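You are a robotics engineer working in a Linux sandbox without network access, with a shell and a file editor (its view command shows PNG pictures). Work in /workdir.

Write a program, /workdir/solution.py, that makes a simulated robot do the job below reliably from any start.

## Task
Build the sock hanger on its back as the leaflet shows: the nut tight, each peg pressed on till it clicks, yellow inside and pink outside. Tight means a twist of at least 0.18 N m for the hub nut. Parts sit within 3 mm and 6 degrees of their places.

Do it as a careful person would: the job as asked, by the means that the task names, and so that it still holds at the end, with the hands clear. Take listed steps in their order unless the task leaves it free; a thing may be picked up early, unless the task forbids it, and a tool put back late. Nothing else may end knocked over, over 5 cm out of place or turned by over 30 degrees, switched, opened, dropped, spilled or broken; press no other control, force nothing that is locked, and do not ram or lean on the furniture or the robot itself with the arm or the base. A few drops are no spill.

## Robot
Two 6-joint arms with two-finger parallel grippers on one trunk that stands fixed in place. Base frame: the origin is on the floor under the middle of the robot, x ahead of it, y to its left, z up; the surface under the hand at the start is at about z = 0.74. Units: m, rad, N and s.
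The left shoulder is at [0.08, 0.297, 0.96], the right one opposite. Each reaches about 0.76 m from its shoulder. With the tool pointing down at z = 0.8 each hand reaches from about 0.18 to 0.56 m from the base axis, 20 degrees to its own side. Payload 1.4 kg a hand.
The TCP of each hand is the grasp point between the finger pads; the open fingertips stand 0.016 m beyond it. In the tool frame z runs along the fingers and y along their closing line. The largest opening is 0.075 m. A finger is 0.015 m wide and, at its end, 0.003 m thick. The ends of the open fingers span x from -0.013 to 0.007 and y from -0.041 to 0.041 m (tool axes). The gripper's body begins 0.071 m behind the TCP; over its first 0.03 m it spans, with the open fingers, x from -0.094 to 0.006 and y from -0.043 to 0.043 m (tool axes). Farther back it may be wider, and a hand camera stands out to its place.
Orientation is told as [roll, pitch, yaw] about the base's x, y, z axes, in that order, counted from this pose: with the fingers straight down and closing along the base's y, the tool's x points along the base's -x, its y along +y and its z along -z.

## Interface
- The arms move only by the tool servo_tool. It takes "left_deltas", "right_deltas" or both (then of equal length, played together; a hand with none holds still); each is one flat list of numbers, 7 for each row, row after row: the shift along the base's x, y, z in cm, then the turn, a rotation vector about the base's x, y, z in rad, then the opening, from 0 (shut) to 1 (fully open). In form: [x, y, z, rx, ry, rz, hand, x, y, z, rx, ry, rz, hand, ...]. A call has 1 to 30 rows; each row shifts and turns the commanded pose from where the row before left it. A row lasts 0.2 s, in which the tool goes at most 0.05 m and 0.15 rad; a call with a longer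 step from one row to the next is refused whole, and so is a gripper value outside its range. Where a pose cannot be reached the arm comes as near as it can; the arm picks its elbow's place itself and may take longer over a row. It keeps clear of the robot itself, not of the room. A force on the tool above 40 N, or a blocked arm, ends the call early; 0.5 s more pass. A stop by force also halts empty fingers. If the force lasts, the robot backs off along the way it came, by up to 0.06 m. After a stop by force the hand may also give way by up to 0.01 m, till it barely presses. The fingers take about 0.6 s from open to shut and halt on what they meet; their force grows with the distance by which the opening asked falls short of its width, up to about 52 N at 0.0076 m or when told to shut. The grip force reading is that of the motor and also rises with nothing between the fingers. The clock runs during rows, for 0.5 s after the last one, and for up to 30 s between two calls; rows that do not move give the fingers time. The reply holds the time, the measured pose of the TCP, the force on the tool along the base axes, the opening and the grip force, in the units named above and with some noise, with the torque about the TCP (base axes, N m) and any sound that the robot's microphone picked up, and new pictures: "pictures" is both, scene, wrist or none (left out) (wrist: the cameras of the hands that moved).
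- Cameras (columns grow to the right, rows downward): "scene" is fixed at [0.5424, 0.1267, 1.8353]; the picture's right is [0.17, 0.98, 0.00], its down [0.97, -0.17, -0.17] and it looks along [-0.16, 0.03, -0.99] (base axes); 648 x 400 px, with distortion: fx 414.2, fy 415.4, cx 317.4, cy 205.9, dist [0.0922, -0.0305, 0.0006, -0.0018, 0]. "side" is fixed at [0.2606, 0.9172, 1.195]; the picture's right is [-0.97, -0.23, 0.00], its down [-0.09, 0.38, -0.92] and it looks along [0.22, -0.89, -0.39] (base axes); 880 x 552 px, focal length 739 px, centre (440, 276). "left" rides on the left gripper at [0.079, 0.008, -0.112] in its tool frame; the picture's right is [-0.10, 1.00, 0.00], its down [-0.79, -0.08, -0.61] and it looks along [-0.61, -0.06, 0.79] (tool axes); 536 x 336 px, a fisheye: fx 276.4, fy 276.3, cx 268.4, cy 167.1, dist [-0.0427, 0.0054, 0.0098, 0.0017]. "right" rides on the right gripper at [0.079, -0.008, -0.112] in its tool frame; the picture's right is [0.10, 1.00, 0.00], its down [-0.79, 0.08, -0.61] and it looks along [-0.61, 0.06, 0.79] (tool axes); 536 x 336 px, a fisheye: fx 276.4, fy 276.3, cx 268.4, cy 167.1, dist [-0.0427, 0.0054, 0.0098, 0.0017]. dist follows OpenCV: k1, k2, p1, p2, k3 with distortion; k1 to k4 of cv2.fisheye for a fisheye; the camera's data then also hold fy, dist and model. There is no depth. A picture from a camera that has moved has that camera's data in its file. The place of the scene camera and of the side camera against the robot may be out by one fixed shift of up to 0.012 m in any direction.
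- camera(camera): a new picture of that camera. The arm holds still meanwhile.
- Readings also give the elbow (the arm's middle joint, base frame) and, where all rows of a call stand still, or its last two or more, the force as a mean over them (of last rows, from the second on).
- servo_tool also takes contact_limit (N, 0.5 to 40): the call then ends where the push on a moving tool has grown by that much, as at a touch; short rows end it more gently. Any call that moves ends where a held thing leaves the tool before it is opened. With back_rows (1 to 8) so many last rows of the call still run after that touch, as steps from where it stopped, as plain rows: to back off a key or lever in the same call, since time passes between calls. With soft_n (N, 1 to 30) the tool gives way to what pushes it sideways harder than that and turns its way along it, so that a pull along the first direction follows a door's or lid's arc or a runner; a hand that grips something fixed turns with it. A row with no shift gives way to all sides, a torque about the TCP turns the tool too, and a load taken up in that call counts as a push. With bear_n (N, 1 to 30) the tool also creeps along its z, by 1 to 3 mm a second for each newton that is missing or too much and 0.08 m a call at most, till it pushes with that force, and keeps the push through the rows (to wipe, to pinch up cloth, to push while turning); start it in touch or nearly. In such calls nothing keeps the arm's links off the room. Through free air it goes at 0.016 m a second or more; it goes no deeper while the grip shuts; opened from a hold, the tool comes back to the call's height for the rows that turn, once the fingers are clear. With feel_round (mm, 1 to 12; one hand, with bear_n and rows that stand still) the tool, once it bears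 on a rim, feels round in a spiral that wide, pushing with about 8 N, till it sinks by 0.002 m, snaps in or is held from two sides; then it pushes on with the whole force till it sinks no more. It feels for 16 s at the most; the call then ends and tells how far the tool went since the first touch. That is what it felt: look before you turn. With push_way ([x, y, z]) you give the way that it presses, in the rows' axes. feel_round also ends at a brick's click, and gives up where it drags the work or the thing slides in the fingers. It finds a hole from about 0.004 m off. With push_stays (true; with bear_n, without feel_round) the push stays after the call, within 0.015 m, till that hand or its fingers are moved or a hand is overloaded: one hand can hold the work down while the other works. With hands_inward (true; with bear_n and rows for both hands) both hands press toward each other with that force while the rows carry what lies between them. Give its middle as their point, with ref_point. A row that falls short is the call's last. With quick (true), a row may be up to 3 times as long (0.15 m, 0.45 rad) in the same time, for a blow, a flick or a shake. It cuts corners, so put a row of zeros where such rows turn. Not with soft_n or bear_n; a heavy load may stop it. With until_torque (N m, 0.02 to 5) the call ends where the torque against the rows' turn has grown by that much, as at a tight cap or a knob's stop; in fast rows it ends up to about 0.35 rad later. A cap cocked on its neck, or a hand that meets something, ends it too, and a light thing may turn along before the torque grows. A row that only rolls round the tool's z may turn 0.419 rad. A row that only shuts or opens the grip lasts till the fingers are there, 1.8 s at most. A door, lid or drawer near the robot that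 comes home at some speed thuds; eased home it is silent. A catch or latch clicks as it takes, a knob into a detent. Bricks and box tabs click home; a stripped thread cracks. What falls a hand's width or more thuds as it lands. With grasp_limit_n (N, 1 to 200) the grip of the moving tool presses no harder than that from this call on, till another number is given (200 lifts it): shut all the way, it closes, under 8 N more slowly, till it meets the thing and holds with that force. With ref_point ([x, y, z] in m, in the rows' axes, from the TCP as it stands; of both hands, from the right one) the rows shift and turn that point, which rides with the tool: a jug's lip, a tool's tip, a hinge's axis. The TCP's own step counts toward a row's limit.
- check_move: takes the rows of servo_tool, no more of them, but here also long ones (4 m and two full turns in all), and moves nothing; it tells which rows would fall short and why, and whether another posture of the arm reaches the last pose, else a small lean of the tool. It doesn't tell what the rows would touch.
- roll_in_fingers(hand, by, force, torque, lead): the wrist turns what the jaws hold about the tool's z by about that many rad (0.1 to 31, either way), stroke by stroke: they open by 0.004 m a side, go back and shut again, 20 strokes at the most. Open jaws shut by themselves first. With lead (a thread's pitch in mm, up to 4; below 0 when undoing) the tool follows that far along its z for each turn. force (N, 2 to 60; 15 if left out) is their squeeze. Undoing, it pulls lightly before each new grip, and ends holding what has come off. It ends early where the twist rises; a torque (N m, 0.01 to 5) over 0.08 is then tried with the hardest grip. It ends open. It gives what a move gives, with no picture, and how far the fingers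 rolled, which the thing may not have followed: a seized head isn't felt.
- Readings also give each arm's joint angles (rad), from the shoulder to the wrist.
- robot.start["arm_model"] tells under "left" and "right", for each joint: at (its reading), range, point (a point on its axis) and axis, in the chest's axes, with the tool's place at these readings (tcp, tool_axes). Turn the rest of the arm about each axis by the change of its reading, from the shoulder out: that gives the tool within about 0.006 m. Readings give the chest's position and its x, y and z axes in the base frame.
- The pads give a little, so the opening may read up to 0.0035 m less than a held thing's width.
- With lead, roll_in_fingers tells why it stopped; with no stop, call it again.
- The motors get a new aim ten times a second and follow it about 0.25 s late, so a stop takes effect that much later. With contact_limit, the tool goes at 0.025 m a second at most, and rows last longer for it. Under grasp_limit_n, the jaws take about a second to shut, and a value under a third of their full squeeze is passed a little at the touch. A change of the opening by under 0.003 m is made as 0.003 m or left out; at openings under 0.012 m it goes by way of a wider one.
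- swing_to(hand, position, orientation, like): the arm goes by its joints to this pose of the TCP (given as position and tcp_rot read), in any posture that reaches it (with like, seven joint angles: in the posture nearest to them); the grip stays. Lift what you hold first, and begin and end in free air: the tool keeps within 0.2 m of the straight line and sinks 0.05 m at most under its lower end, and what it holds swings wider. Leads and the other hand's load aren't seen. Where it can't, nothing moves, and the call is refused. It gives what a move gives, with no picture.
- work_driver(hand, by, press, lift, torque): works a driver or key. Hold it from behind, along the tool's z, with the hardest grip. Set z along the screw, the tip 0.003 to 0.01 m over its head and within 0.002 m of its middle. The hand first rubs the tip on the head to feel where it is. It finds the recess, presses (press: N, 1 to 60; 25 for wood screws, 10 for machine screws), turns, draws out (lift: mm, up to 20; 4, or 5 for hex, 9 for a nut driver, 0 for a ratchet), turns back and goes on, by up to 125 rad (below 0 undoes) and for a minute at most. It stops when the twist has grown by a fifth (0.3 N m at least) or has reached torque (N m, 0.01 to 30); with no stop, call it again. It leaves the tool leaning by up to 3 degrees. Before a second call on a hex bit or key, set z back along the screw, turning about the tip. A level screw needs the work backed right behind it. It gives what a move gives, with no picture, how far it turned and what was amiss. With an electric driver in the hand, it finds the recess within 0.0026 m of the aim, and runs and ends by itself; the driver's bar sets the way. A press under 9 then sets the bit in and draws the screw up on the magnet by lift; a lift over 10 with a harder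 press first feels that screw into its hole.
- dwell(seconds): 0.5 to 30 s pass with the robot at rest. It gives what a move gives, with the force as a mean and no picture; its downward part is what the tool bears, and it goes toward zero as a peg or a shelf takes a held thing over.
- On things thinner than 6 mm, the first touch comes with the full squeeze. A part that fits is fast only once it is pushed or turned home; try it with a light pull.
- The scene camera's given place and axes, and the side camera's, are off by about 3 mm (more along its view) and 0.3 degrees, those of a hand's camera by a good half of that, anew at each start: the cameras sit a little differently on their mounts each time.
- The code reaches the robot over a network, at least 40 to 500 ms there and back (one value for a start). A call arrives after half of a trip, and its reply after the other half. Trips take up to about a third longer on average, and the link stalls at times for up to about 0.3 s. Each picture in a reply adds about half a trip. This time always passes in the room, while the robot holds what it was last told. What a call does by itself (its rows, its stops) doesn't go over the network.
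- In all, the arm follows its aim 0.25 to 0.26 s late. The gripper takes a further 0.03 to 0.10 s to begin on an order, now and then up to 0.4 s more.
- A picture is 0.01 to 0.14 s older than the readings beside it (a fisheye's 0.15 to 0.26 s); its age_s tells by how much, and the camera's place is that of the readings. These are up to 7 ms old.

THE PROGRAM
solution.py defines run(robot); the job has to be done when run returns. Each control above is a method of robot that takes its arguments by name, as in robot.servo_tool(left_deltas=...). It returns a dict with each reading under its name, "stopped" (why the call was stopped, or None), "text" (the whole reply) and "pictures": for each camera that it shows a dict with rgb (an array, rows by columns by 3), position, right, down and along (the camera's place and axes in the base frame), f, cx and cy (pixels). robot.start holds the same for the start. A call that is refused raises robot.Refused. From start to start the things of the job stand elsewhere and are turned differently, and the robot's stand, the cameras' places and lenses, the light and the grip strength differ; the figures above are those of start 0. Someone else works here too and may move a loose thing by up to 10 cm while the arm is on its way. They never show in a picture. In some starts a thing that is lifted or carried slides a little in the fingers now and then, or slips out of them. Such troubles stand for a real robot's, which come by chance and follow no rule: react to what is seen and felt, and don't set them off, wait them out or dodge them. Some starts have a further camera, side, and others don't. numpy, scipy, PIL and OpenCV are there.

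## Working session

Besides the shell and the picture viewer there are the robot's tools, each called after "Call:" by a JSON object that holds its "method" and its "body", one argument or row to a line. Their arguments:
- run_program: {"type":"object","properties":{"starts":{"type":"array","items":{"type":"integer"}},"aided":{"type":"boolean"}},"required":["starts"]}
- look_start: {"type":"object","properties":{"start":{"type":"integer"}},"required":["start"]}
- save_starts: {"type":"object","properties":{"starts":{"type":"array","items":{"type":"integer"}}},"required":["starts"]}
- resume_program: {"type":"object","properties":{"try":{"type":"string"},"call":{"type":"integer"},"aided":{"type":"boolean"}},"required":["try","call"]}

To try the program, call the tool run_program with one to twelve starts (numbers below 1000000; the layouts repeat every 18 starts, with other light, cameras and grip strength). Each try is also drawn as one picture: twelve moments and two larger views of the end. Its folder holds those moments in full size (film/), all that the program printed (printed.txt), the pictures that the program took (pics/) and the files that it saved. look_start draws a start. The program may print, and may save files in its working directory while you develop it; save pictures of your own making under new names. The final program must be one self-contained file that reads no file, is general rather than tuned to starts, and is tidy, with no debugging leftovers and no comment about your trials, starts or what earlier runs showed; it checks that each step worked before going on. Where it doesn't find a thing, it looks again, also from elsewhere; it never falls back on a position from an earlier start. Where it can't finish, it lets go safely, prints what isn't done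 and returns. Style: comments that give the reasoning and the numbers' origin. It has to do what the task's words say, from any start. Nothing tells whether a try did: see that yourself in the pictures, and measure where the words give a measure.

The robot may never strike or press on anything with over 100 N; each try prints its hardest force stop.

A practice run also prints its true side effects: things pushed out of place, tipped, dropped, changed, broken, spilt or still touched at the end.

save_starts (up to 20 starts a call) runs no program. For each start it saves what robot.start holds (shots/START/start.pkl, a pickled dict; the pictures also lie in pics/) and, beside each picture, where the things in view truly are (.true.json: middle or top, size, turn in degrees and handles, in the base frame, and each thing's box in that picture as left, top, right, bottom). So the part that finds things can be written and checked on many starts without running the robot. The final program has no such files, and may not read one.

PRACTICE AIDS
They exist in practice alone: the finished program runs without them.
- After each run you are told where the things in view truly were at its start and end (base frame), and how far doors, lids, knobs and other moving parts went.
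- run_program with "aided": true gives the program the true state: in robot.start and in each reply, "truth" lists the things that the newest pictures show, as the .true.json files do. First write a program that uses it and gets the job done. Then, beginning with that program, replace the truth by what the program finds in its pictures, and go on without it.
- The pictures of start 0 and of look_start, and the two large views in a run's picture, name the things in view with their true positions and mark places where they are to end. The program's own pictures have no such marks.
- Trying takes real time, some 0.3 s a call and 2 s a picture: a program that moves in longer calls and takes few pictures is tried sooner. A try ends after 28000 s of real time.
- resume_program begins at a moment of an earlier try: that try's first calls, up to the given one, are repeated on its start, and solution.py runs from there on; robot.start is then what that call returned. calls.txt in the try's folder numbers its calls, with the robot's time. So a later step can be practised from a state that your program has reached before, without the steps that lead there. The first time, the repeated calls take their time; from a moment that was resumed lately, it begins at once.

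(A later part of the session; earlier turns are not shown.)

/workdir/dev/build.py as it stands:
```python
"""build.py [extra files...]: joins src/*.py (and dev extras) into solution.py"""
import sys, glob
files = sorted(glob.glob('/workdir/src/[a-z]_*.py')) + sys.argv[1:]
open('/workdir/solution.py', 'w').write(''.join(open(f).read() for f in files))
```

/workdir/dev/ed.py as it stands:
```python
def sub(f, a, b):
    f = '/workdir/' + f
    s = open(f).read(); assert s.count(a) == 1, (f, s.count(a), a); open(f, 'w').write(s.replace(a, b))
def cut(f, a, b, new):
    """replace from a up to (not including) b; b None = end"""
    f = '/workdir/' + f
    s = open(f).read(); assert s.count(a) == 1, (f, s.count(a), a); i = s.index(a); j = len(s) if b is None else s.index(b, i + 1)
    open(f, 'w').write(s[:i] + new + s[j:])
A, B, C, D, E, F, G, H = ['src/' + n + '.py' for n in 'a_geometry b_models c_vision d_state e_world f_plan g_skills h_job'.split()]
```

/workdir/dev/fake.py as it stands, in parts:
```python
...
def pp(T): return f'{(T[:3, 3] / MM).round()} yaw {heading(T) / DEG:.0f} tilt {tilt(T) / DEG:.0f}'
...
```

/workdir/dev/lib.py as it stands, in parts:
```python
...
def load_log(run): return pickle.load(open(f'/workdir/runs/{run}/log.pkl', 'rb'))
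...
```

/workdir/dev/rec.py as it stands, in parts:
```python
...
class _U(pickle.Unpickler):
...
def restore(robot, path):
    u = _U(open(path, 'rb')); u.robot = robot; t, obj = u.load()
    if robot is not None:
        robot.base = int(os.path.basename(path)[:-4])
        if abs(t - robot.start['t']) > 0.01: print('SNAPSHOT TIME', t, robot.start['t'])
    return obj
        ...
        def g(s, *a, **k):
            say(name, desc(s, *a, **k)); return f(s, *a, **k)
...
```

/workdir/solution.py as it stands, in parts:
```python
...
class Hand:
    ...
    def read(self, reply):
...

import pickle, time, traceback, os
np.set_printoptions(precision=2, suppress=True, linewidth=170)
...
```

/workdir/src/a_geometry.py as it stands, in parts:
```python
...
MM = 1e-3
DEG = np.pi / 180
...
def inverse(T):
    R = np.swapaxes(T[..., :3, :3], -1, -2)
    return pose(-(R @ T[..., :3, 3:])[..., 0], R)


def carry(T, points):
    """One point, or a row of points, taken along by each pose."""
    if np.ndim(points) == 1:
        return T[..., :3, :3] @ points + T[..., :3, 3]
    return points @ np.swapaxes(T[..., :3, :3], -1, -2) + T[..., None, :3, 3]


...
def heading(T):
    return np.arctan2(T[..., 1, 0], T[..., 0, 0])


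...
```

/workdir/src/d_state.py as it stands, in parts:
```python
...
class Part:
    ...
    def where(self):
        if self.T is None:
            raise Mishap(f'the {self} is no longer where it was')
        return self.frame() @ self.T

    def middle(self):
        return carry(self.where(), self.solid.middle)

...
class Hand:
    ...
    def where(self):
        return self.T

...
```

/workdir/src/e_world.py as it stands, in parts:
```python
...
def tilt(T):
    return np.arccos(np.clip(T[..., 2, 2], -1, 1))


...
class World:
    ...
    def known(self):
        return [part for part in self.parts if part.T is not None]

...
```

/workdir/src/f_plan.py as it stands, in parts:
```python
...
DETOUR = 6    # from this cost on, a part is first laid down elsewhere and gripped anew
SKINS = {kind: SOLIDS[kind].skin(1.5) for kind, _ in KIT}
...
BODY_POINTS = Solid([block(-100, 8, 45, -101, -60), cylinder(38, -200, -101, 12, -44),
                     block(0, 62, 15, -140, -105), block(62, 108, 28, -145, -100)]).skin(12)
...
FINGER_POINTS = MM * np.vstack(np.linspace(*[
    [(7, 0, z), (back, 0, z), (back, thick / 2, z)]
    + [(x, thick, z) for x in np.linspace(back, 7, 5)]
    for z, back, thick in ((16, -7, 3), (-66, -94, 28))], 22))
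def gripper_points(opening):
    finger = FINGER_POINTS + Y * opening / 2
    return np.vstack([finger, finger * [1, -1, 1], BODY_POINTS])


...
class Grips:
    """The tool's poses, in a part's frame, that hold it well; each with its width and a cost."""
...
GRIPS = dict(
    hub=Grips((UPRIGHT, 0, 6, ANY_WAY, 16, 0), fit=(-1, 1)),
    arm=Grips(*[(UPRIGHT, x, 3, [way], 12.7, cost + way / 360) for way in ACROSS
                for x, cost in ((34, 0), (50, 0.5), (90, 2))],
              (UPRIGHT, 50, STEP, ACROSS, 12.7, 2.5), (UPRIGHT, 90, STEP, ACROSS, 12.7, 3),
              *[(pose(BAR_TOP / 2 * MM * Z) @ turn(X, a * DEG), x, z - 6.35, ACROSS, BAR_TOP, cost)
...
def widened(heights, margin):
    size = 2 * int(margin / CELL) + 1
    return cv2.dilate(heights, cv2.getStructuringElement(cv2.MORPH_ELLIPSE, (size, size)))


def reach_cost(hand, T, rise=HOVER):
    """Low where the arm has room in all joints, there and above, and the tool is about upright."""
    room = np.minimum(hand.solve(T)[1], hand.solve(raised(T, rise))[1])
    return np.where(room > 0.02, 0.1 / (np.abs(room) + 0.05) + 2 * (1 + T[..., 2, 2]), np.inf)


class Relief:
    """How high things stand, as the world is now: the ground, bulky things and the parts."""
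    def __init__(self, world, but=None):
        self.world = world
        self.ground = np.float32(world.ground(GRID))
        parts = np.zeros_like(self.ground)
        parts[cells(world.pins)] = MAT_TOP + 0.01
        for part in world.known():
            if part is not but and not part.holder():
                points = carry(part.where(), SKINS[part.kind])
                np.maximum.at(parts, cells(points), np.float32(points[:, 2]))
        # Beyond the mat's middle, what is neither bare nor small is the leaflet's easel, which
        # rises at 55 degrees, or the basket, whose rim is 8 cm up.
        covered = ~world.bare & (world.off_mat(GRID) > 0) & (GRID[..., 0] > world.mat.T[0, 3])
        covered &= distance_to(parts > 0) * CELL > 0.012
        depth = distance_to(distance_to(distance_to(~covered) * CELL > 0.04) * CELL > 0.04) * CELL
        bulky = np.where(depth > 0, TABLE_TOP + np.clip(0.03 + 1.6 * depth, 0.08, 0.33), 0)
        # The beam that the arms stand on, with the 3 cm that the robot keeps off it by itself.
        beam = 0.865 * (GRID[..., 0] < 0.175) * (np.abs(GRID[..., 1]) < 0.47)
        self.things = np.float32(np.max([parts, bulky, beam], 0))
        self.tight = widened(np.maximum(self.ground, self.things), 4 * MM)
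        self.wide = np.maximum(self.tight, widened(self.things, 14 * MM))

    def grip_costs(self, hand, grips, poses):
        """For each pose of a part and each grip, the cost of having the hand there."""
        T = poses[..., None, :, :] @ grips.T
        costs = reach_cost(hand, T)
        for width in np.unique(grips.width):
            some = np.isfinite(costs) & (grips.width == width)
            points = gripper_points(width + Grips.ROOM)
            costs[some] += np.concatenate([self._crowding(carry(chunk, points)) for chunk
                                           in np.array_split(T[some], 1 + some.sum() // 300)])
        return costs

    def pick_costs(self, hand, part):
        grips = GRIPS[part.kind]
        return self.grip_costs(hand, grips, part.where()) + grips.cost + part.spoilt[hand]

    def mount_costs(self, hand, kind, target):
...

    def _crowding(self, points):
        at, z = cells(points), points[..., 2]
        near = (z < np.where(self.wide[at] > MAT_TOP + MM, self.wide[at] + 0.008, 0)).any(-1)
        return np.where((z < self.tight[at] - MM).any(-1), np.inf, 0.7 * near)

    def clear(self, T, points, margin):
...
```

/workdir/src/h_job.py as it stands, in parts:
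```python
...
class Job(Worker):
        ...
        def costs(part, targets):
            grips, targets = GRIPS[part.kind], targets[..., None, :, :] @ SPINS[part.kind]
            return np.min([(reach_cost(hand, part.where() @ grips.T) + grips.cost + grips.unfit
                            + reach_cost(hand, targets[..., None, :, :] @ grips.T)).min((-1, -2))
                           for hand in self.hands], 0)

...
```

```bash
cd /workdir; grep -n "take\|MISHAP" runs/031_start117/trace.txt | head -30 | cut -c1-220; grep -n "def finger_pieces" -A22 runs/031_start108/solution.py; grep -n "def gripper_points" -B8 -A12 runs/031_start108/solution.py; grep -n "def finger_model" -A22 src/*.py
```

```text
19:[22 t74] take teal hub left cost 0.3 at [435.24 103.45 746.99] yaw 92 tilt 0 lean 9 w 16 to [389.79  -5.72 747.  ] yaw 90 tilt 0
26:[41 t118] take white arm left cost 0.8 at [265.52 189.17 747.  ] yaw 0 tilt 0 lean 0 w 13 to [369.47 -24.03 747.  ] yaw -133 tilt 0
30:[45 t126] take white arm right cost 0.9 at [278.97 107.53 747.  ] yaw 12 tilt 0 lean 9 w 13 to [407.64 -22.8  746.99] yaw -43 tilt 0
44:[74 t183] take white arm right cost 0.8 at [ 215.2  -147.72  746.98] yaw -4 tilt 0 lean 9 w 13 to [368.83  13.68 746.99] yaw 137 tilt 0
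58:[101 t239] take white arm right cost 2.0 at [ 379.86 -229.3   746.9 ] yaw -177 tilt 0 lean 9 w 13 to [369.17 -25.05 746.98] yaw -133 tilt 0
68:[127 t281] take white arm left cost 2.9 at [268.51  56.87 752.79] yaw -123 tilt 8 lean 34 w 13 to [370.02 156.21 747.  ] yaw 19 tilt 0
73:[144 t322] take white arm left cost 0.9 at [368.66 155.84 747.  ] yaw 19 tilt 0 lean 9 w 13 to [406.31  13.48 746.93] yaw 46 tilt 0
85:[169 t366] take teal hook right cost 1.1 at [ 463.67 -185.85  746.99] yaw -89 tilt 0 lean 9 w 13 to [387.5   21.61 746.89] yaw 91 tilt 0
97:[193 t416] take white disc left cost 1.0 at [457.63 254.11 746.98] yaw -0 tilt 0 lean 9 w 29 to [388.38  -6.3  763.51] yaw -49 tilt 0
107:[215 t450] take red nut left cost 1.1 at [266.08 316.9  746.96] yaw -0 tilt 0 lean 0 w 26 to [387.39  -5.21 776.49] yaw 131 tilt 0
168:[457 t963] take yellow peg right cost 0.3 at [ 391.24 -332.55  747.01] yaw 95 tilt 0 lean 9 w 11 to [320.1  -82.54 762.88] yaw -131 tilt 0
182:[491 t1017] take yellow peg left cost 0.3 at [385.65 360.78 747.06] yaw 87 tilt 0 lean 9 w 11 to [312.46  52.55 762.79] yaw -42 tilt 0
196:[523 t1072] take yellow peg right cost 0.3 at [ 329.54 -271.92  747.15] yaw 91 tilt 0 lean 9 w 14 to [455.57 -74.43 762.94] yaw 139 tilt 0
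214:[561 t1133] take yellow peg left cost 0.4 at [325.55 300.21 747.07] yaw 90 tilt 0 lean 9 w 14 to [445.87  60.66 762.84] yaw 49 tilt 0
228:[592 t1184] take pink peg right cost 0.3 at [ 330.29 -332.5   747.04] yaw 92 tilt 1 lean 9 w 11 to [ 283.72 -126.37  762.94] yaw -131 tilt 0
246:[627 t1246] take pink peg left cost 0.3 at [325.37 360.2  747.03] yaw 89 tilt 0 lean 9 w 11 to [270.14  89.2  762.76] yaw -42 tilt 0
268:[666 t1312] take pink peg right cost 0.4 at [ 389.81 -271.28  747.1 ] yaw 92 tilt 1 lean 9 w 14 to [ 498.16 -110.98  762.92] yaw 139 tilt 0
282:[705 t1372] take pink peg left cost 0.4 at [385.87 300.33 747.12] yaw 89 tilt 0 lean 17 w 14 to [482.57 103.87 762.87] yaw 49 tilt 0
324:def finger_pieces(side, opening, margin=0):
325-    """One finger: (z, back edge's x, thickness) from tip to root; its front edge is at x = 7."""
326-    cuts = [(16, -7, 3), (-10, -27, 7), (-45, -58, 22), (-66, -94, 23)]
327-    cuts = [oblong(x - margin, 7 + margin, opening / 2 - margin, opening / 2 + thick + margin, z)
328-            * [1, side, 1] for z, x, thick in cuts]
329-    return list(zip(cuts, cuts[1:]))
330-
331-
332-SOLIDS = dict(
333-    hub=hub_model(),
334-    arm=bar_model(135.2, [cylinder(2.4, BAR_TOP, 24, 12, x) for x in STUDS.values()]),
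335-    hook=hook_model(),
336-    disc=Solid([cylinder(36, 0, 3, 48), cylinder(14.7, 3, 13, 32)],
337-               [(0, 13, 3.2, 1), (0, 0, 3.2, -1)]),
338-    nut=Solid([cylinder(8, 0, 2, 24), cylinder(12.8, 2, 14, 32)],
339-              [(0, 14, 3.2, 1), (0, 0, 3.2, -1)]),
340-    peg=peg_model(),
341-    mat=Solid([block(-137, 137, 407, -0.1, 0)], spacing=6))
342-
343-MAT_TOP = 0.747    # what the parts stand on; the filter ties both arms' heights to it
344-TABLE_TOP = 0.740
345-MAT_HALF = np.array([0.140, 0.410])  # the mat's board; its cloth is 3 mm smaller all round
346-CLOTH = 2 * MM     # the cloth's pile hides this much of whatever stands on it
1270-SPARSE_SKINS = {kind: SOLIDS[kind].skin(5) for kind, _ in KIT}
1271-
1272-# The gripper's body with 6 mm to spare, the wrist behind it, and the camera on its stalk.
1273-BODY_POINTS = Solid([block(-100, 8, 45, -101, -60), cylinder(38, -200, -101, 12, -44),
1274-                     block(0, 62, 15, -140, -105), block(62, 108, 28, -145, -100)]).skin(12)
1275-FINGER_POINTS = Solid(finger_pieces(1, 0), spacing=4).points
1276-
1277-
1278:def gripper_points(opening):
1279-    finger = FINGER_POINTS + Y * opening / 2
1280-    return np.vstack([finger, finger * [1, -1, 1], BODY_POINTS])
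1281-
1282-
1283-# What the fingers pass through as they open.
1284-FINGER_SWEEP = np.vstack([(FINGER_POINTS + Y * opening / 2) * [1, side, 1]
1285-                          for opening in (0.025, 0.05, Hand.FULL_OPENING) for side in (1, -1)])
1286-
1287-
1288-class Grips:
1289-    """The tool's poses, in a part's frame, that hold it well; each with its width and a cost."""
1290-    LEANS = np.arange(-0.9, 0.91, 0.15)  # about the closing line, so the pads stay on the faces
src/b_models.py:159:def finger_model(side, margin):
src/b_models.py-160-    """One finger: (z, back edge's x, thickness) from tip to root; its front edge is at x = 7."""
src/b_models.py-161-    cuts = [oblong(x - margin, 7 + margin, -margin, thick + margin, z) * [1, side, 1]
src/b_models.py-162-            for z, x, thick in ((16, -7, 3), (-10, -27, 7), (-45, -58, 22), (-66, -94, 23))]
src/b_models.py-163-    return Solid(list(zip(cuts, cuts[1:])), spacing=50)
src/b_models.py-164-
src/b_models.py-165-
src/b_models.py-166-SOLIDS = dict(
src/b_models.py-167-    hub=hub_model(),
src/b_models.py-168-    arm=bar_model(135.2, [cylinder(2.4, BAR_TOP, 24, 12, x) for x in STUDS.values()]),
src/b_models.py-169-    hook=hook_model(),
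src/b_models.py-170-    disc=Solid([cylinder(36, 0, 3, 48), cylinder(14.7, 3, 13, 32)],
src/b_models.py-171-               [(0, 13, 3.2, 1), (0, 0, 3.2, -1)]),
src/b_models.py-172-    nut=Solid([cylinder(8, 0, 2, 24), cylinder(12.8, 2, 14, 32)],
src/b_models.py-173-              [(0, 14, 3.2, 1), (0, 0, 3.2, -1)]),
src/b_models.py-174-    peg=peg_model(),
src/b_models.py-175-    mat=Solid([block(-137, 137, 407, -0.1, 0)], spacing=6))
src/b_models.py-176-
src/b_models.py-177-MAT_TOP = 0.747    # what the parts stand on; the filter ties both arms' heights to it
src/b_models.py-178-TABLE_TOP = 0.740
src/b_models.py-179-MAT_HALF = np.array([0.140, 0.410])  # the mat's board; its cloth is 3 mm smaller all round
src/b_models.py-180-CLOTH = 2 * MM     # the cloth's pile hides this much of whatever stands on it
src/b_models.py-181-
```

```bash
cd /workdir/dev; ls ../runs/031_start117/snap | sort -n | head -12 | tr '\n' ' '; cat > z.py <<'EOF'
from fake import *
job = restore(None, '/workdir/runs/031_start117/snap/101.pkl')
w = job.world
for p in w.known():
    if p.middle()[1] < -0.2: print(p, pp(p.where()), (p.middle()/MM).round())
arm = [p for p in w.known() if p.kind == 'arm' and p.carrier is None and p.middle()[1] < -0.2][0]
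r = Relief(w, arm); g = GRIPS['arm']
for h in w.hands:
    c = r.pick_costs(h, arm)
    for k in np.argsort(c)[:8]:
        if np.isfinite(c[k]): print(h.name, k, round(c[k], 2), pp(arm.where() @ g.T[k]), 'x', (g.T[k] @ [0,0,0.016,1])[0]/MM, 'unfit', g.unfit[k])
L = load_log('031_start117')
for n in range(101, 110):
    name, kw, rep = L[n]
    print(n, name, np.round(rep.get('right_position'), 4), rep.get('right_tcp_rot'), rep.get('right_wrist_force'), rep.get('right_width'))
EOF
python z.py; sed -n 120,158p ../src/b_models.py; grep -n "CELL" ../src/*.py | head -4
```

```text
20.pkl 39.pkl 43.pkl 70.pkl 97.pkl 127.pkl 144.pkl 166.pkl 190.pkl 215.pkl 244.pkl 434.pkl def hub_model():
    pieces = [cylinder(43.5, 0, 3.8, 48), cylinder(8, 3.8, 15.3, 24), cylinder(3, 15.3, 38.5, 12)]
    pieces += [swung(cylinder(3, 3.8, 15.2, 12, PIN_CIRCLE), a) for a in (0, *ARM_SLOTS)]
    slots = (0, *ARM_SLOTS, 360)
    for a, b in zip(slots, slots[1:]):  # the rim is straight blocks between the slots
        joints = np.linspace(a + 10.4, b - 10.4, 3 + (b - a) // 90)
        half = (joints[1] - joints[0]) / 2
        pieces += [swung(block(37.6, 42.5, 41 * np.tan(half * DEG), 3.8, 15.6), angle)
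                   for angle in joints[:-1] + half]
    return Solid(pieces)


def bar_model(length, extras):
    """An arm or the hook: a bar whose head, with the hole, is cut back to lie over the hub."""
    pieces = [block(-6.8, 19, 6.35, 5.4, HEAD_TOP), block(19, length, 6.35, 0, BAR_TOP)]
    return Solid(pieces + extras, [(0, HEAD_TOP, 3.3, 1), (0, 5.4, 3.3, -1)])


def on_bow(degrees):
    """A pose on the ground below the hook's bow, with x along the bow."""
    return pose(BOW * MM * X) @ turn(Z, (degrees + 90) * DEG) @ pose(-24.9 * MM * Y)


def hook_model():
    tube = (ring(5.5, 0, 12)[:, [2, 0, 1]] + 5.6 * Z) * MM
    cuts = list(carry(on_bow(np.linspace(-181, 79, 12)), tube) / MM)
    return bar_model(43.6, list(zip(cuts, cuts[1:])))


def peg_model():
    def slab(*outline):
        return tuple(np.insert(np.array(outline), 1, y, 1) for y in (-5.4, 5.4))

    leg = slab((3.5, 12), (9.3, 12), (7.3, 36), (0.7, 36))
    jaws = slab((7.3, 36), (5.2, 62), (0.6, 67), (-0.6, 67), (-5.2, 62), (-7.3, 36))
    return Solid([cylinder(5.9, 0, 9.4, 16), block(-9.3, 9.3, 5.4, 9.4, 12),
                  leg, swung(leg, 180), jaws])


../src/b_models.py:182:CELL = 2 * MM  # of the maps of the table
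../src/b_models.py:183:GRID = np.stack(np.meshgrid(np.arange(0, 0.95, CELL), np.arange(-0.75, 0.75, CELL), TABLE_TOP,
../src/f_plan.py:83:    k = np.rint((points[..., :2] - GRID[0, 0, :2]) / CELL).astype(int)
../src/f_plan.py:88:    size = 2 * int(margin / CELL) + 1Traceback (most recent call last):
  File "/workdir/dev/z.py", line 2, in <module>
    job = restore(None, '/workdir/runs/031_start117/snap/101.pkl')
  File "rec.py", line 30, in restore
    u = _U(open(path, 'rb')); u.robot = robot; t, obj = u.load()
           ~~~~^^^^^^^^^^^^
FileNotFoundError: [Errno 2] No such file or directory: '/workdir/runs/031_start117/snap/101.pkl'
```

```bash
cd /workdir/dev; sed -i 's#snap/101.pkl#snap/97.pkl#' z.py; python z.py
```

```text
white arm [ 380. -229.  747.] yaw -177 tilt 0 [ 316. -232.  759.]
teal hook [ 463. -186.  747.] yaw -88 tilt 0 [ 464. -230.  755.]
yellow peg [ 330. -272.  747.] yaw 91 tilt 0 [ 330. -273.  781.]
yellow peg [ 391. -333.  747.] yaw 96 tilt 0 [ 391. -333.  781.]
pink peg [ 330. -333.  747.] yaw 93 tilt 0 [ 330. -333.  781.]
pink peg [ 390. -272.  747.] yaw 91 tilt 0 [ 390. -272.  781.]
101 servo_tool [ 0.32 -0.24  0.85] [0.021, -0.063, 0.662] [-0.7, -0.5, 0.1] 0.075
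102 servo_tool [ 0.32 -0.24  0.84] [0.019, -0.154, 0.12] [1.4, 1.2, 1.3] 0.075
103 servo_tool [ 0.32 -0.24  0.84] [0.017, -0.152, 0.12] [0.7, -0.2, 1.7] 0.075
104 servo_tool [ 0.32 -0.25  0.84] [0.016, -0.152, 0.12] [-0.9, -0.4, -1.3] 0.027
105 servo_tool [ 0.32 -0.24  0.79] [0.012, -0.141, 0.119] [0.0, 1.1, 2.2] 0.027
106 servo_tool [ 0.32 -0.24  0.78] [0.012, -0.147, 0.112] [2.4, -0.2, -0.6] 0.027
107 servo_tool [ 0.32 -0.24  0.78] [0.012, -0.145, 0.11] [1.3, 0.1, 0.0] 0.027
108 servo_tool [ 0.32 -0.24  0.78] [0.007, -0.145, 0.112] [-0.8, 0.4, 0.1] 0.027
109 servo_tool [ 0.32 -0.24  0.78] [0.007, -0.145, 0.112] [-0.8, 0.2, -0.4] 0.027
```

```bash
cd /workdir/dev; grep -n "MISHAP\|take" ../runs/031_start121/trace.txt | cut -c1-200; cat > z.py <<'EOF'
from fake import *
from scipy.spatial import ConvexHull
np.set_printoptions(precision=1)
job = restore(None, '/workdir/runs/031_start117/snap/97.pkl')
w = job.world
arm = [p for p in w.known() if p.kind == 'arm' and p.carrier is None and p.middle()[1] < -0.2][0]
pegs = np.vstack([carry(p.where(), SKINS['peg']) for p in w.known() if p.kind == 'peg'])
tree = cKDTree(pegs)
r = Relief(w, arm); g = GRIPS['arm']
hull = ConvexHull(FINGER_POINTS)
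def clearance(T, opening):
    P = carry(inverse(T), pegs); out = []
    for side in (1, -1):
        Q = P * [1, side, 1] - Y * opening / 2
        out.append((Q @ hull.equations[:, :3].T + hull.equations[:, 3]).max(1).min())
    return min(out) / MM
for h in w.hands:
    T = arm.where() @ g.T
    c = reach_cost(h, T)
    for k in np.where(np.isfinite(c) & (g.width < 0.013))[0]:
        cl = clearance(T[k], 0.0267)
        body = tree.query(carry(T[k], BODY_POINTS))[0].min() / MM
        if cl > -2: print(h.name, k, f'reach {c[k]:.1f} grip {g.cost[k]:.1f} x {(g.T[k] @ [0,0,0.016,1])[0]/MM:.0f} lean {np.arctan2(g.T[k, 2, 0], -g.T[k, 2, 2]):.2f} yaw {heading(T[k])/DEG:.0f} hull {cl:.1f} body {body:.1f}')
EOF
python z.py
```

```text
19:[22 t65] take teal hub right cost 0.3 at [ 379.69 -157.98  746.99] yaw -18 tilt 0 lean 9 w 16 to [348.76 -79.09 747.  ] yaw 90 tilt 0
26:[40 t102] take white arm left cost 1.1 at [174.64 112.78 746.98] yaw 21 tilt 0 lean 9 w 13 to [369.03 -62.12 747.  ] yaw 45 tilt 0
32:[47 t125] take white arm right cost 0.9 at [261.51  76.37 747.  ] yaw 0 tilt 0 lean 0 w 13 to [ 368.72 -100.56  746.99] yaw -45 tilt 0
46:[74 t177] take white arm right cost 2.3 at [ 356.85 -325.32  746.93] yaw -168 tilt 0 lean 9 w 13 to [330.8  -62.14 746.99] yaw 135 tilt 0
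61:[98 t222] take white arm left cost 2.7 at [290.14 155.94 752.18] yaw -159 tilt 6 lean 9 w 13 to [384.24  81.44 747.  ] yaw 162 tilt 0
64:[106 t243] MISHAP the fingers have come down on something
71:[114 t256] take white arm left cost 3.0 at [ 298.62 -138.54  746.93] yaw 166 tilt 0 lean 0 w 13 to [368.95 -62.74 746.96] yaw 44 tilt 0
81:[135 t294] take white arm left cost 4.0 at [289.41 156.36 753.25] yaw -159 tilt 6 lean 9 w 13 to [358.2  101.18 747.  ] yaw 144 tilt 0
84:[141 t308] MISHAP the fingers have come down on something
87:[145 t314] take white arm left cost 4.7 at [289.53 156.33 752.49] yaw -159 tilt 5 lean 9 w 13 to [358.22 101.24 747.  ] yaw 144 tilt 0
90:[151 t325] MISHAP the fingers have come down on something
93:[155 t331] take white arm left cost 5.9 at [289.81 155.99 752.22] yaw -159 tilt 5 lean 9 w 13 to [358.18 101.37 747.  ] yaw 144 tilt 0
98:[173 t362] take white arm left cost 2.0 at [359.3   99.25 746.99] yaw 145 tilt 0 lean 17 w 13 to [330.15 -99.91 746.95] yaw -136 tilt 0
110:[203 t414] take teal hook right cost 1.0 at [ 457.35 -299.88  746.96] yaw -90 tilt 0 lean 0 w 13 to [350.09 -54.21 746.81] yaw 89 tilt 0
126:[240 t476] take white disc left cost 1.1 at [456.19 116.07 746.98] yaw 1 tilt 0 lean 0 w 29 to [350.96 -81.33 763.42] yaw -12 tilt 0
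138:[263 t512] take red nut left cost 1.1 at [480.72 299.56 746.98] yaw -0 tilt 0 lean 17 w 26 to [350.49 -81.63 776.4 ] yaw -72 tilt 0
201:[502 t1005] take yellow peg left cost 0.3 at [321.61 186.49 747.08] yaw 89 tilt 0 lean 9 w 11 to [279.14 -19.18 762.71] yaw 141 tilt 0
215:[536 t1059] take yellow peg right cost 0.3 at [ 383.64 -445.8   747.02] yaw 95 tilt 0 lean 9 w 11 to [ 293.63 -153.61  762.92] yaw -129 tilt 0
218:[547 t1079] MISHAP the yellow peg slipped out
223:[554 t1092] take yellow peg right cost 0.3 at [ 323.19 -385.49  747.1 ] yaw 90 tilt 0 lean 9 w 11 to [ 293.27 -153.53  762.9 ] yaw -129 tilt 0
241:[587 t1144] take yellow peg right cost 0.8 at [ 383.7  -445.39  746.66] yaw 97 tilt 1 lean 9 w 14 to [ 421.7  -421.64  747.  ] yaw 23 tilt 0
246:[601 t1171] take yellow peg right cost 0.4 at [ 422.88 -421.97  747.  ] yaw 25 tilt 0 lean 9 w 14 to [ 428.5  -138.35  762.74] yaw 141 tilt 0
260:[628 t1212] take yellow peg left cost 0.4 at [381.51 246.58 747.04] yaw 94 tilt 0 lean 17 w 14 to [412.95  -5.23 762.56] yaw 51 tilt 0
274:[659 t1260] take pink peg left cost 0.3 at [321.36 246.64 747.03] yaw 88 tilt 0 lean 9 w 11 to [234.98  14.35 762.71] yaw 141 tilt 0
288:[687 t1303] take pink peg right cost 0.3 at [ 323.26 -445.68  747.01] yaw 89 tilt 0 lean 9 w 14 to [ 258.55 -197.47  763.02] yaw 50 tilt 0
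302:[724 t1358] take pink peg right cost 0.4 at [ 383.32 -385.22  747.12] yaw 90 tilt 0 lean 9 w 14 to [ 473.98 -172.39  762.86] yaw 141 tilt 0
305:[733 t1372] MISHAP the pink peg slipped out
314:[744 t1390] take pink peg left cost 0.4 at [381.45 186.18 747.19] yaw 91 tilt 0 lean 17 w 14 to [450.    39.38 762.45] yaw 51 tilt 0
330:[780 t1449] take pink peg right cost 2.3 at [ 392.48 -392.14  752.9 ] yaw 69 tilt 90 lean 90 w 15 to [ 247.71 -420.83  752.9 ] yaw 151 tilt 90
335:[796 t1476] take pink peg right cost 2.1 at [ 248.23 -421.26  752.9 ] yaw 151 tilt 90 lean 52 w 14 to [ 262.01 -478.12  747.  ] yaw -5 tilt 0
337:[798 t1481] MISHAP the pink peg is not clearly seen
342:[803 t1493] take pink peg right cost 2.8 at [ 248.84 -420.91  752.9 ] yaw 151 tilt 90 lean 52 w 14 to [ 261.99 -478.14  747.  ] yaw -5 tilt 0
344:[805 t1497] MISHAP the pink peg is not clearly seen
349:[810 t1508] take pink peg right cost 3.5 at [ 248.4  -420.68  752.91] yaw 151 tilt 90 lean 52 w 14 to [ 261.98 -478.14  747.  ] yaw -5 tilt 0
351:[812 t1514] MISHAP the pink peg is not clearly seen
356:[817 t1526] take pink peg right cost 4.0 at [ 248.96 -419.43  752.9 ] yaw 151 tilt 90 lean 64 w 13 to [ 337.55 -485.02  747.  ] yaw 131 tilt 0
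361:[832 t1556] take pink peg right cost 0.4 at [ 336.79 -483.15  747.  ] yaw 131 tilt 0 lean 9 w 11 to [ 473.5  -172.99  762.93] yaw 141 tilt 0
right 39 reach 2.0 grip 0.5 x 34 lean -0.90 yaw -177 hull 3.5 body 21.6
right 40 reach 1.0 grip 0.5 x 34 lean -0.75 yaw -177 hull 2.4 body 16.7
right 41 reach 0.6 grip 0.5 x 34 lean -0.60 yaw -177 hull 1.5 body 13.0
right 42 reach 0.4 grip 0.5 x 34 lean -0.45 yaw -177 hull 0.9 body 10.9
right 43 reach 0.2 grip 0.5 x 34 lean -0.30 yaw -177 hull 0.7 body 10.4
right 44 reach 0.1 grip 0.5 x 34 lean -0.15 yaw -177 hull 1.4 body 11.0
right 45 reach 0.1 grip 0.5 x 34 lean 0.00 yaw -177 hull 3.5 body 12.1
right 46 reach 0.2 grip 0.5 x 34 lean 0.15 yaw -177 hull 2.2 body 6.9
right 47 reach 0.3 grip 0.5 x 34 lean 0.30 yaw -177 hull 1.0 body 3.3
right 48 reach 0.5 grip 0.5 x 34 lean 0.45 yaw -177 hull 0.2 body 1.6
right 49 reach 1.0 grip 0.5 x 34 lean 0.60 yaw -177 hull -0.1 body 1.3
right 53 reach 1.3 grip 1.0 x 50 lean -0.75 yaw -177 hull 5.5 body 27.4
right 54 reach 0.7 grip 1.0 x 50 lean -0.60 yaw -177 hull 4.1 body 22.0
right 55 reach 0.4 grip 1.0 x 50 lean -0.45 yaw -177 hull 2.9 body 18.4
right 56 reach 0.3 grip 1.0 x 50 lean -0.30 yaw -177 hull 2.1 body 14.9
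right 57 reach 0.2 grip 1.0 x 50 lean -0.15 yaw -177 hull 1.6 body 12.5
right 58 reach 0.1 grip 1.0 x 50 lean 0.00 yaw -177 hull 1.4 body 11.9
right 59 reach 0.2 grip 1.0 x 50 lean 0.15 yaw -177 hull 1.5 body 5.2
right 60 reach 0.3 grip 1.0 x 50 lean 0.30 yaw -177 hull -0.4 body 0.9
right 61 reach 0.5 grip 1.0 x 50 lean 0.45 yaw -177 hull -1.8 body 1.1
right 67 reach 1.1 grip 2.5 x 90 lean -0.60 yaw -177 hull 13.9 body 44.6
right 68 reach 0.6 grip 2.5 x 90 lean -0.45 yaw -177 hull 8.0 body 35.4
right 69 reach 0.3 grip 2.5 x 90 lean -0.30 yaw -177 hull 5.5 body 26.3
right 70 reach 0.2 grip 2.5 x 90 lean -0.15 yaw -177 hull 3.3 body 18.9
right 71 reach 0.1 grip 2.5 x 90 lean 0.00 yaw -177 hull 1.4 body 11.9
right 72 reach 0.1 grip 2.5 x 90 lean 0.15 yaw -177 hull 0.3 body 1.0
right 81 reach 1.2 grip 2.5 x 50 lean -0.75 yaw -177 hull 6.6 body 31.5
right 83 reach 0.7 grip 2.5 x 50 lean -0.60 yaw -177 hull 5.3 body 26.1
right 85 reach 0.4 grip 2.5 x 50 lean -0.45 yaw -177 hull 4.3 body 22.3
right 87 reach 0.3 grip 2.5 x 50 lean -0.30 yaw -177 hull 3.5 body 19.9
right 89 reach 0.2 grip 2.5 x 50 lean -0.15 yaw -177 hull 3.0 body 17.5
right 91 reach 0.1 grip 2.5 x 50 lean 0.00 yaw -177 hull 2.8 body 16.9
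right 93 reach 0.2 grip 2.5 x 50 lean 0.15 yaw -177 hull 2.9 body 10.0
right 95 reach 0.3 grip 2.5 x 50 lean 0.30 yaw -177 hull 1.0 body 4.7
right 97 reach 0.5 grip 2.5 x 50 lean 0.45 yaw -177 hull -0.5 body 1.5
right 99 reach 0.9 grip 2.5 x 50 lean 0.60 yaw -177 hull -1.6 body 1.0
right 109 reach 1.1 grip 3.0 x 90 lean -0.60 yaw -177 hull 15.0 body 48.8
right 111 reach 0.5 grip 3.0 x 90 lean -0.45 yaw -177 hull 9.3 body 39.8
right 113 reach 0.3 grip 3.0 x 90 lean -0.30 yaw -177 hull 6.9 body 31.1
right 115 reach 0.2 grip 3.0 x 90 lean -0.15 yaw -177 hull 4.7 body 23.6
right 117 reach 0.1 grip 3.0 x 90 lean 0.00 yaw -177 hull 2.8 body 16.9
right 119 reach 0.2 grip 3.0 x 90 lean 0.15 yaw -177 hull 1.7 body 4.2
```

```bash
cd /workdir/dev; ls ../runs/031_start121/snap | sort -n | head -14 | tr '\n' ' '; cat > z.py <<'EOF'
from fake import *
from scipy.spatial import ConvexHull
np.set_printoptions(precision=1)
hull = ConvexHull(FINGER_POINTS)
snaps = sorted(int(f[:-4]) for f in os.listdir('/workdir/runs/031_start121/snap'))
src = open('/workdir/runs/031_start108/solution.py').read()
old = {}; exec(src[:src.index('import pickle, time, traceback, os')], old)
for n in (98, 135, 145, 155):
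    k = min(s for s in snaps if s > n)
    job = restore(None, f'/workdir/runs/031_start121/snap/{k}.pkl'); w = job.world; plan = job.plan
    pegs = np.vstack([carry(p.where(), SKINS['peg']) for p in w.known() if p.kind == 'peg'])
    def clearance(T, opening):
        P = carry(inverse(T), pegs); out = []
        for side in (1, -1):
            Q = P * [1, side, 1] - Y * opening / 2
            d = (Q @ hull.equations[:, :3].T + hull.equations[:, 3]).max(1)
            out.append((round(d.min() / MM, 1), Q[d.argmin()] / MM))
        return min(out, key=lambda o: o[0])
    T = plan.origin @ plan.grip
    print(n, plan.part, plan.number, pp(T), clearance(T, 0.0267), cKDTree(pegs).query(carry(T, BODY_POINTS))[0].min() / MM)
EOF
python z.py; sed -n 1,175p ../src/e_world.py
```

```text
20.pkl 38.pkl 43.pkl 70.pkl 94.pkl 110.pkl 135.pkl 145.pkl 155.pkl 173.pkl 200.pkl 237.pkl 261.pkl 292.pkl 98 white arm 46 [259. 145. 769.] yaw -160 tilt 176 (np.float64(-5.1), array([-67.5,   5.1, -49.2])) 10.700948037715854
135 white arm 46 [258. 145. 770.] yaw -159 tilt 177 (np.float64(-4.7), array([-67.5,   4.8, -47.5])) 12.051159446671377
145 white arm 46 [258. 145. 770.] yaw -159 tilt 176 (np.float64(-5.8), array([-67.4,   6. , -48.9])) 10.668880410158915
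155 white arm 59 [244. 139. 768.] yaw -160 tilt 175 (np.float64(1.8), array([-81.8,   3.4, -52.1])) 7.373676777872022


# ------------------------------------------------------------------- finding and following parts

KIT = {('hub', 'teal'): 1, ('arm', 'white'): 4, ('hook', 'teal'): 1, ('disc', 'white'): 1,
       ('nut', 'red'): 1, ('peg', 'yellow'): 4, ('peg', 'pink'): 4}

# The ways in which a part can lie, the right way up first, each with the headings that look
# different. A peg tapers by 5 degrees, which is how it lies on a narrow side.
ALL_ROUND = np.arange(0, 360, 10) * DEG
UPRIGHT, OVER = np.eye(4), turn(X, np.pi)
ON_EDGE, ON_FACE = turn(Y, 95 * DEG), turn(Y, 90 * DEG) @ turn(Z, 90 * DEG)
RESTS = dict(
    hub=[(UPRIGHT, ALL_ROUND)],
    arm=[(turn(X, a * DEG), ALL_ROUND) for a in (0, 90, -90)],
    hook=[(UPRIGHT, ALL_ROUND), (OVER, ALL_ROUND)],
    disc=[(UPRIGHT, [0]), (OVER, [0])],
    nut=[(UPRIGHT, [0]), (OVER, [0]), (turn(X, 90 * DEG), ALL_ROUND[::2])],
    peg=[(UPRIGHT, ALL_ROUND[:18:2]), (ON_EDGE, ALL_ROUND), (ON_FACE, ALL_ROUND)])

# What the gripper hides from its own camera, with a margin for the camera's seat.
FINGERS = {side: finger_model(side, 1.5) for side in (1, -1)}
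PALM = Solid([block(-94, 10, 66, -100, -60)], spacing=50)
# A held peg's top is in the gripper's shade, whose edge is easily taken for the peg's.
SHADE = Solid([block(-8.3, 8.3, 6.4, 42, 68)], spacing=50)


def top_points(kind, count=40):
    """Some points on a part that show from above even in the finished hanger."""
    skin = SOLIDS[kind].skin(3)
    radius = np.linalg.norm(skin[:, :2], axis=1)
    hidden = SOLIDS[kind].holds(skin + 1.5 * MM * Z) | ~SOLIDS[kind].holds(skin - MM * Z)
    skin = skin[~hidden & (radius > dict(hub=38, arm=20, hook=20, disc=15).get(kind, -1) * MM)]
    return skin[np.random.default_rng(0).permutation(len(skin))[:count]]


TOPS = {kind: top_points(kind, 4 if kind in ('peg', 'nut') else 40) for kind, _ in KIT}


def tilt(T):
    return np.arccos(np.clip(T[..., 2, 2], -1, 1))


def rest_of(kind, T):
    """The way of lying that is nearest to this pose."""
    return max((rest for rest, _ in RESTS[kind]), key=lambda rest: T[2, :3] @ rest[2, :3])


def distance_to(mask):
    return cv2.distanceTransform(np.uint8(~mask), cv2.DIST_L2, 5)


def difference(solid, A, B):
    """How far the solid's shape at one pose stands off that at the other."""
    a, b = carry(A, solid.corners), carry(B, solid.points)
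    return np.linalg.norm(a[:, None] - b, axis=2).min(1).max()


class World:
    """The mat, the parts and the hands, kept up to date from the pictures."""
    MAT_ERROR = spread(2, 0.4)  # the cloth's edge is soft
    FARTHEST = 0.42             # from farther away a 6 mm hole is less than 4 pixels wide

    def __init__(self, robot):
        self.robot, self.state = robot, Filter()
        self.hands = [Hand(robot, name, self.state) for name in ('left', 'right')]
        self.mat = Part(self.state, 'mat', 'blue')
        # One spare of each sort, so that a false sighting in the first survey doesn't keep a real
        # part from being entered. The hub can't be mistaken.
        self.parts = [Part(self.state, *sort) for sort, count in KIT.items()
                      for _ in range(count + (sort[0] != 'hub'))]
        self.hub, self.last_seen, self.surveyed = self.parts[0], {}, False
        self.pins = np.zeros((0, 3))                # the pegs' holders, which stay on the mat
        self.bare = np.zeros(GRID.shape[:2], bool)  # where a picture has shown table or mat

    def known(self):
        return [part for part in self.parts if part.T is not None]

    def hanger(self):
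        """The hub and all that is on it."""
        return [part for part in self.known()
                if part is self.hub or isinstance(part.carrier, Part)]

    def jolt(self, shift, angle):
        """The hanger may have slid and turned on the mat, and its arms swung in their slots."""
        self.hub.loosen(spread([shift, shift, 0], [0, 0, angle]))
        for part in self.hanger():
            if part.kind in ('arm', 'hook'):
                part.loosen(spread(0, [0, 0, min(angle, 2.5)]), part.T[:3, 3])

    def missing(self):
        """The sorts of which too few are known."""
        known = [part.sort for part in self.known()]
        return [sort for sort, count in KIT.items() if known.count(sort) < count]

    def forget(self, part):
        """It isn't where it was thought to be."""
        self.last_seen[part.sort] = part.middle()
        part.T = part.carrier = part.seat = None
        part.strayed = self.surveyed

    def drop(self, part):
        """It has left the fingers. A hanger is too large to get far; a single part may roll."""
        if part is self.hub and len(self.hanger()) > 1:
            part.give_to(None)
            self.lay(part, 6, 6)
        else:
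            self.forget(part)

    def off_mat(self, points):
        """How far the points lie outside the mat's edge; below zero on it."""
        return (np.abs(carry(inverse(self.mat.T), points)[..., :2]) - MAT_HALF).max(-1)

    def ground(self, points):
        return np.where(self.off_mat(points) < 0, MAT_TOP, TABLE_TOP)

    def set_down(self, solid, T):
        """The pose moved up or down till it stands on the mat or the table."""
        corners = carry(T, solid.corners)
        return raised(T, (self.ground(corners) - corners[..., 2]).max(-1))

    def may_lean(self, part, T):
        """Whether it may be propped on the mat's edge or, having strayed, on anything else."""
        points = carry(T, part.solid.points)
        if part.strayed:
            props = np.vstack([self.pins] + [
                carry(other.where(), other.solid.points)
                for other in self.known() if other is not part and not other.holder()])
            if cKDTree(props[:, :2]).query(points[:, :2])[0].min() < 5 * MM:
                return True
        return (self.off_mat(points).min() < 4 * MM
                and self.off_mat(carry(T, part.solid.middle)) > -8 * MM)

    def doubt(self, part, T, shift, angle):
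        """Covariance of a part at rest."""
        if self.may_lean(part, T):
            lean = min(12, 0.35 / part.solid.radius)  # the 7 mm step tips small parts most
            return spread([shift, shift, 3], [lean, lean, angle])
        if part.kind == 'peg' and tilt(T) < 0.5:  # it has some play on its holder pin
            return spread([shift, shift, 0.1], [0.5, 0.5, 2 * angle])
        return spread([shift, shift, 0.1], [0.1, 0.1, angle])

    def lay(self, part, shift, angle):
        """Enters a loose part as having come to rest about where it is."""
        T = part.T
        if not self.may_lean(part, T):
            rest = rest_of(part.kind, T)
            level = rot(rotvec((T @ inverse(rest))[:3, :3]) * Z)
            T = pose(part.middle(), level) @ rest @ pose(-part.solid.middle)
        part.put(self.set_down(part.solid, T), self.doubt(part, T, shift, angle))

    def find_mat(self, view):
        """Takes the largest blue patch for the mat."""
        _, labels, stats, _ = cv2.connectedComponentsWithStats(
            np.uint8(view.colours['blue'] > 0.5))
        if len(stats) < 2:
            return False
        pixels = np.argwhere(labels == 1 + stats[1:, cv2.CC_STAT_AREA].argmax())[:, ::-1]
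        centre, size, angle = cv2.minAreaRect(np.float32(view.at_height(pixels, MAT_TOP)[:, :2]))
        missing = np.abs(2 * MAT_HALF - np.sort(size)) / 2 / MM  # part of it may be out of view
        if missing.max() > 100:
            return False
        angle = wrap(2 * (angle + 90 * (size[0] > size[1])) * DEG) / 2
        self.mat.put(pose([*centre, MAT_TOP]) @ turn(Z, angle),
                     spread([*(missing + 4), 0], [0, 0, 0.5]))
        return True

    def note_bare_ground(self, view):
        pixels = view.project(GRID)
        bare = view.shows(pixels) & (look_up(view.colours['ground'], pixels) > 0.7)
        # The leaflet's drawings have specks of the same colours.
        self.bare |= cv2.morphologyEx(np.uint8(bare), cv2.MORPH_OPEN, np.ones((9, 9))) > 0

    def on_table(self):
        """The cells with some bare ground near them."""
```

```bash
cd /workdir/dev; cat > z.py <<'EOF'
from ed import *
sub(F, "np.linspace(back, 7, 5)]", "np.linspace(back, 7, 8)]")
sub(F, '''        self.tight = widened(np.maximum(self.ground, self.things), 4 * MM)
        self.wide = np.maximum(self.tight, widened(self.things, 14 * MM))

    def grip_costs(self, hand, grips, poses):
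        """For each pose of a part and each grip, the cost of having the hand there."""
''', '''        ground = widened(self.ground, 4 * MM)
        *self.zones, self.wide = (np.maximum(ground, widened(self.things, margin * MM))
                                  for margin in (0, 2, 4, 14))

    def grip_costs(self, hand, grips, poses, cramped=np.inf):
        """For each pose of a part and each grip, the cost of having the hand there.

        cramped is the cost of passing a thing by less than 4 mm.
        """
''')
sub(F, '''            points = gripper_points(width + Grips.ROOM)
            costs[some] += np.concatenate([self._crowding(carry(chunk, points)) for chunk
                                           in np.array_split(T[some], 1 + some.sum() // 300)])
''', '''            points = gripper_points(width + Grips.ROOM)
            costs[some] += np.concatenate([
                self._crowding(carry(chunk, points), cramped)
                for chunk in np.array_split(T[some], 1 + some.sum() // 300)])
''')
sub(F, '''        grips = GRIPS[part.kind]
        return self.grip_costs(hand, grips, part.where()) + grips.cost + part.spoilt[hand]
''', '''        """A part has to be taken as it lies, so here a cramped grip will do as a last resort."""
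        grips = GRIPS[part.kind]
        return self.grip_costs(hand, grips, part.where(), DETOUR) + grips.cost + part.spoilt[hand]
''')
sub(F, '''    def _crowding(self, points):
''', '''    def _crowding(self, points, cramped):
''')
sub(F, '''        return np.where((z < self.tight[at] - MM).any(-1), np.inf, 0.7 * near)
''', '''        return np.select([(z < zone[at] - MM).any(-1) for zone in self.zones],
                         [np.inf, cramped + 2, cramped], 0.7 * near)
''')
EOF
python z.py; grep -n "\.tight" ../src/*.py | grep -v "self.tight\b.*False\|h_job"; cat > z.py <<'EOF'
from fake import *
for run, snap, sel in (('031_start117', 97, lambda p: p.middle()[1] < -0.2), ('031_start121', 94, lambda p: tilt(p.T) > 0.05)):
    job = restore(None, f'/workdir/runs/{run}/snap/{snap}.pkl')
    w = job.world
    arm = [p for p in w.known() if p.kind == 'arm' and p.carrier is None and sel(p)][0]
    r = Relief(w, arm); g = GRIPS['arm']
    for h in w.hands:
        c = r.pick_costs(h, arm)
        for k in np.argsort(c)[:6]:
            if np.isfinite(c[k]): print(run, h.name, k, round(c[k], 2), pp(arm.where() @ g.T[k]), 'x', round((g.T[k] @ [0,0,0.016,1])[0]/MM), 'unfit', g.unfit[k])
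EOF
python z.py; (timeout 500 python fake.py 8 13 > /tmp/f1.txt 2>&1 &) ; timeout 500 python fake.py 9 2>&1 | cut -c1-250; sleep 45; cut -c1-250 /tmp/f1.txt
```

```text
031_start117 right 45 6.61 [ 346. -231.  766.] yaw -177 tilt 180 x 34 unfit 0.0
031_start117 right 56 7.26 [ 325. -232.  767.] yaw -177 tilt 163 x 50 unfit 0.0
031_start117 right 91 8.61 [ 330. -232.  771.] yaw -177 tilt 180 x 50 unfit 0.0
031_start117 right 44 8.64 [ 344. -231.  767.] yaw -177 tilt 171 x 34 unfit 0.0
031_start117 right 89 8.65 [ 328. -232.  772.] yaw -177 tilt 171 x 50 unfit 0.0
031_start117 right 46 8.67 [ 348. -231.  767.] yaw -177 tilt 171 x 34 unfit 0.0
031_start121 left 59 1.84 [244. 139. 768.] yaw -160 tilt 177 x 50 unfit 0.0
031_start121 left 93 3.33 [243. 139. 773.] yaw -160 tilt 177 x 50 unfit 0.0
031_start121 left 72 3.36 [206. 125. 764.] yaw -160 tilt 177 x 90 unfit 0.0
031_start121 left 73 3.38 [208. 126. 765.] yaw -160 tilt 168 x 90 unfit 0.0
031_start121 left 119 3.86 [206. 125. 769.] yaw -160 tilt 177 x 90 unfit 0.0
031_start121 left 121 3.88 [208. 126. 770.] yaw -160 tilt 168 x 90 unfit 0.0
031_start121 right 72 3.55 [206. 125. 764.] yaw -160 tilt 177 x 90 unfit 0.0
031_start121 right 119 4.06 [206. 125. 769.] yaw -160 tilt 177 x 90 unfit 0.0
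  take teal hub left cost 0.3 at [435.  88. 747.] yaw 92 tilt 0 lean 9 w 16 to [390. -21. 747.] yaw 90 tilt 0
  take white arm left cost 0.8 at [265. 174. 747.] yaw 0 tilt 0 lean 0 w 13 to [371. -40. 747.] yaw -135 tilt 0
  take white arm right cost 1.5 at [ 215. -163.  747.] yaw -4 tilt 0 lean 0 w 13 to [371.  -1. 747.] yaw 135 tilt 0
  take white arm left cost 3.2 at [268.  42. 753.] yaw -123 tilt 9 lean 17 w 13 to [376. 133. 747.] yaw 171 tilt 0
  take white arm left cost 1.6 at [376. 132. 747.] yaw 171 tilt 0 lean 9 w 13 to [409.  -1. 747.] yaw 45 tilt 0
  take white arm right cost 9.2 at [ 251. -249.  747.] yaw 2 tilt 0 lean 0 w 13 to [ 277. -219.  747.] yaw 7 tilt 0
  take white arm right cost 0.8 at [ 278. -219.  747.] yaw 7 tilt 0 lean 9 w 13 to [409. -39. 747.] yaw -45 tilt 0
  take teal hook right cost 1.1 at [ 455. -200.  747.] yaw -90 tilt 0 lean 9 w 13 to [390.   7. 747.] yaw 90 tilt 0
  take white disc left cost 1.0 at [457. 240. 747.] yaw -1 tilt 0 lean 9 w 29 to [390. -20. 764.] yaw -50 tilt 0
  take red nut left cost 1.1 at [265. 302. 747.] yaw -1 tilt 0 lean 0 w 26 to [390. -20. 777.] yaw -50 tilt 0
  take yellow peg right cost 0.3 at [ 380. -345.  747.] yaw -90 tilt 0 lean 9 w 11 to [323. -88. 763.] yaw 45 tilt 0
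  take yellow peg left cost 0.3 at [324. 284. 747.] yaw 90 tilt 0 lean 9 w 14 to [322.  46. 763.] yaw 135 tilt 0
  take yellow peg right cost 0.3 at [ 330. -286.  747.] yaw 94 tilt 0 lean 9 w 14 to [458. -87. 763.] yaw 135 tilt 0
  take yellow peg left cost 0.4 at [385. 345. 747.] yaw 87 tilt 0 lean 17 w 14 to [457.  47. 763.] yaw 45 tilt 0
  take pink peg right cost 0.3 at [ 330. -347.  747.] yaw 94 tilt 0 lean 9 w 11 to [ 284. -128.  763.] yaw -135 tilt 0
  take pink peg left cost 0.3 at [324. 345. 747.] yaw 91 tilt 0 lean 9 w 11 to [282.  86. 763.] yaw -45 tilt 0
  take pink peg right cost 0.4 at [ 388. -286.  747.] yaw 72 tilt 0 lean 9 w 11 to [ 498. -127.  763.] yaw -45 tilt 0
  take pink peg left cost 0.5 at [385. 285. 747.] yaw 92 tilt 0 lean 17 w 14 to [496.  87. 763.] yaw 45 tilt 0
9 mat x 0.37 [] sim 986 calls 479 cpu 33 {'look': 123, 'take': 18, 'mount': 15, 'aside arm+': 2, 'stroke': 16, 'angle': 3.5, 'straightened': 4}
   (short left -0.084 [ 0.42 -0.04  0.86] [ 0.77  1.08  0.65  1.27  1.58 -0.01] ['<lambda>', 'engage', 'engage', 'approach', 'go', 'move'] )
  take red nut right cost -9.8 at [448. -77. 777.] yaw 30 tilt 0 lean 9 w 26 to [447. -76. 777.] yaw 120 tilt 0
   (short left -0.079 [ 0.42 -0.04  0.86] [ 0.77  1.08  0.65  1.27  1.58 -0.01] ['<lambda>', 'engage', 'engage', 'approach', 'go', 'move'] )
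  take red nut right cost -9.8 at [447. -76. 777.] yaw 120 tilt 0 lean 9 w 26 to [447. -76. 777.] yaw -150 tilt 0
8 mat x 0.46 [] sim 984 calls 486 cpu 36 {'look': 126, 'take': 19, 'mount': 15, 'aside nut+': 1, 'stroke': 16, 'angle': 3.5, 'straightened': 4}
13 mat x 0.35 [] sim 973 calls 482 cpu 21 {'look': 123, 'aside arm': 1, 'take': 18, 'mount': 15, 'aside nut+': 1, 'stroke': 16, 'angle': 3.5, 'straightened': 4}
```

```bash
cd /workdir/dev; awk 'length > 100 {print FILENAME": "FNR}' ../src/*.py; python build.py rec.py main3.py; python -c "import ast;ast.parse(open('/workdir/solution.py').read())"; df -h /workdir | tail -1; du -sh /workdir/runs
```

```text
/dev/vda        252G  8.7G   73G  11% /
5.6G	/workdir/runs
```

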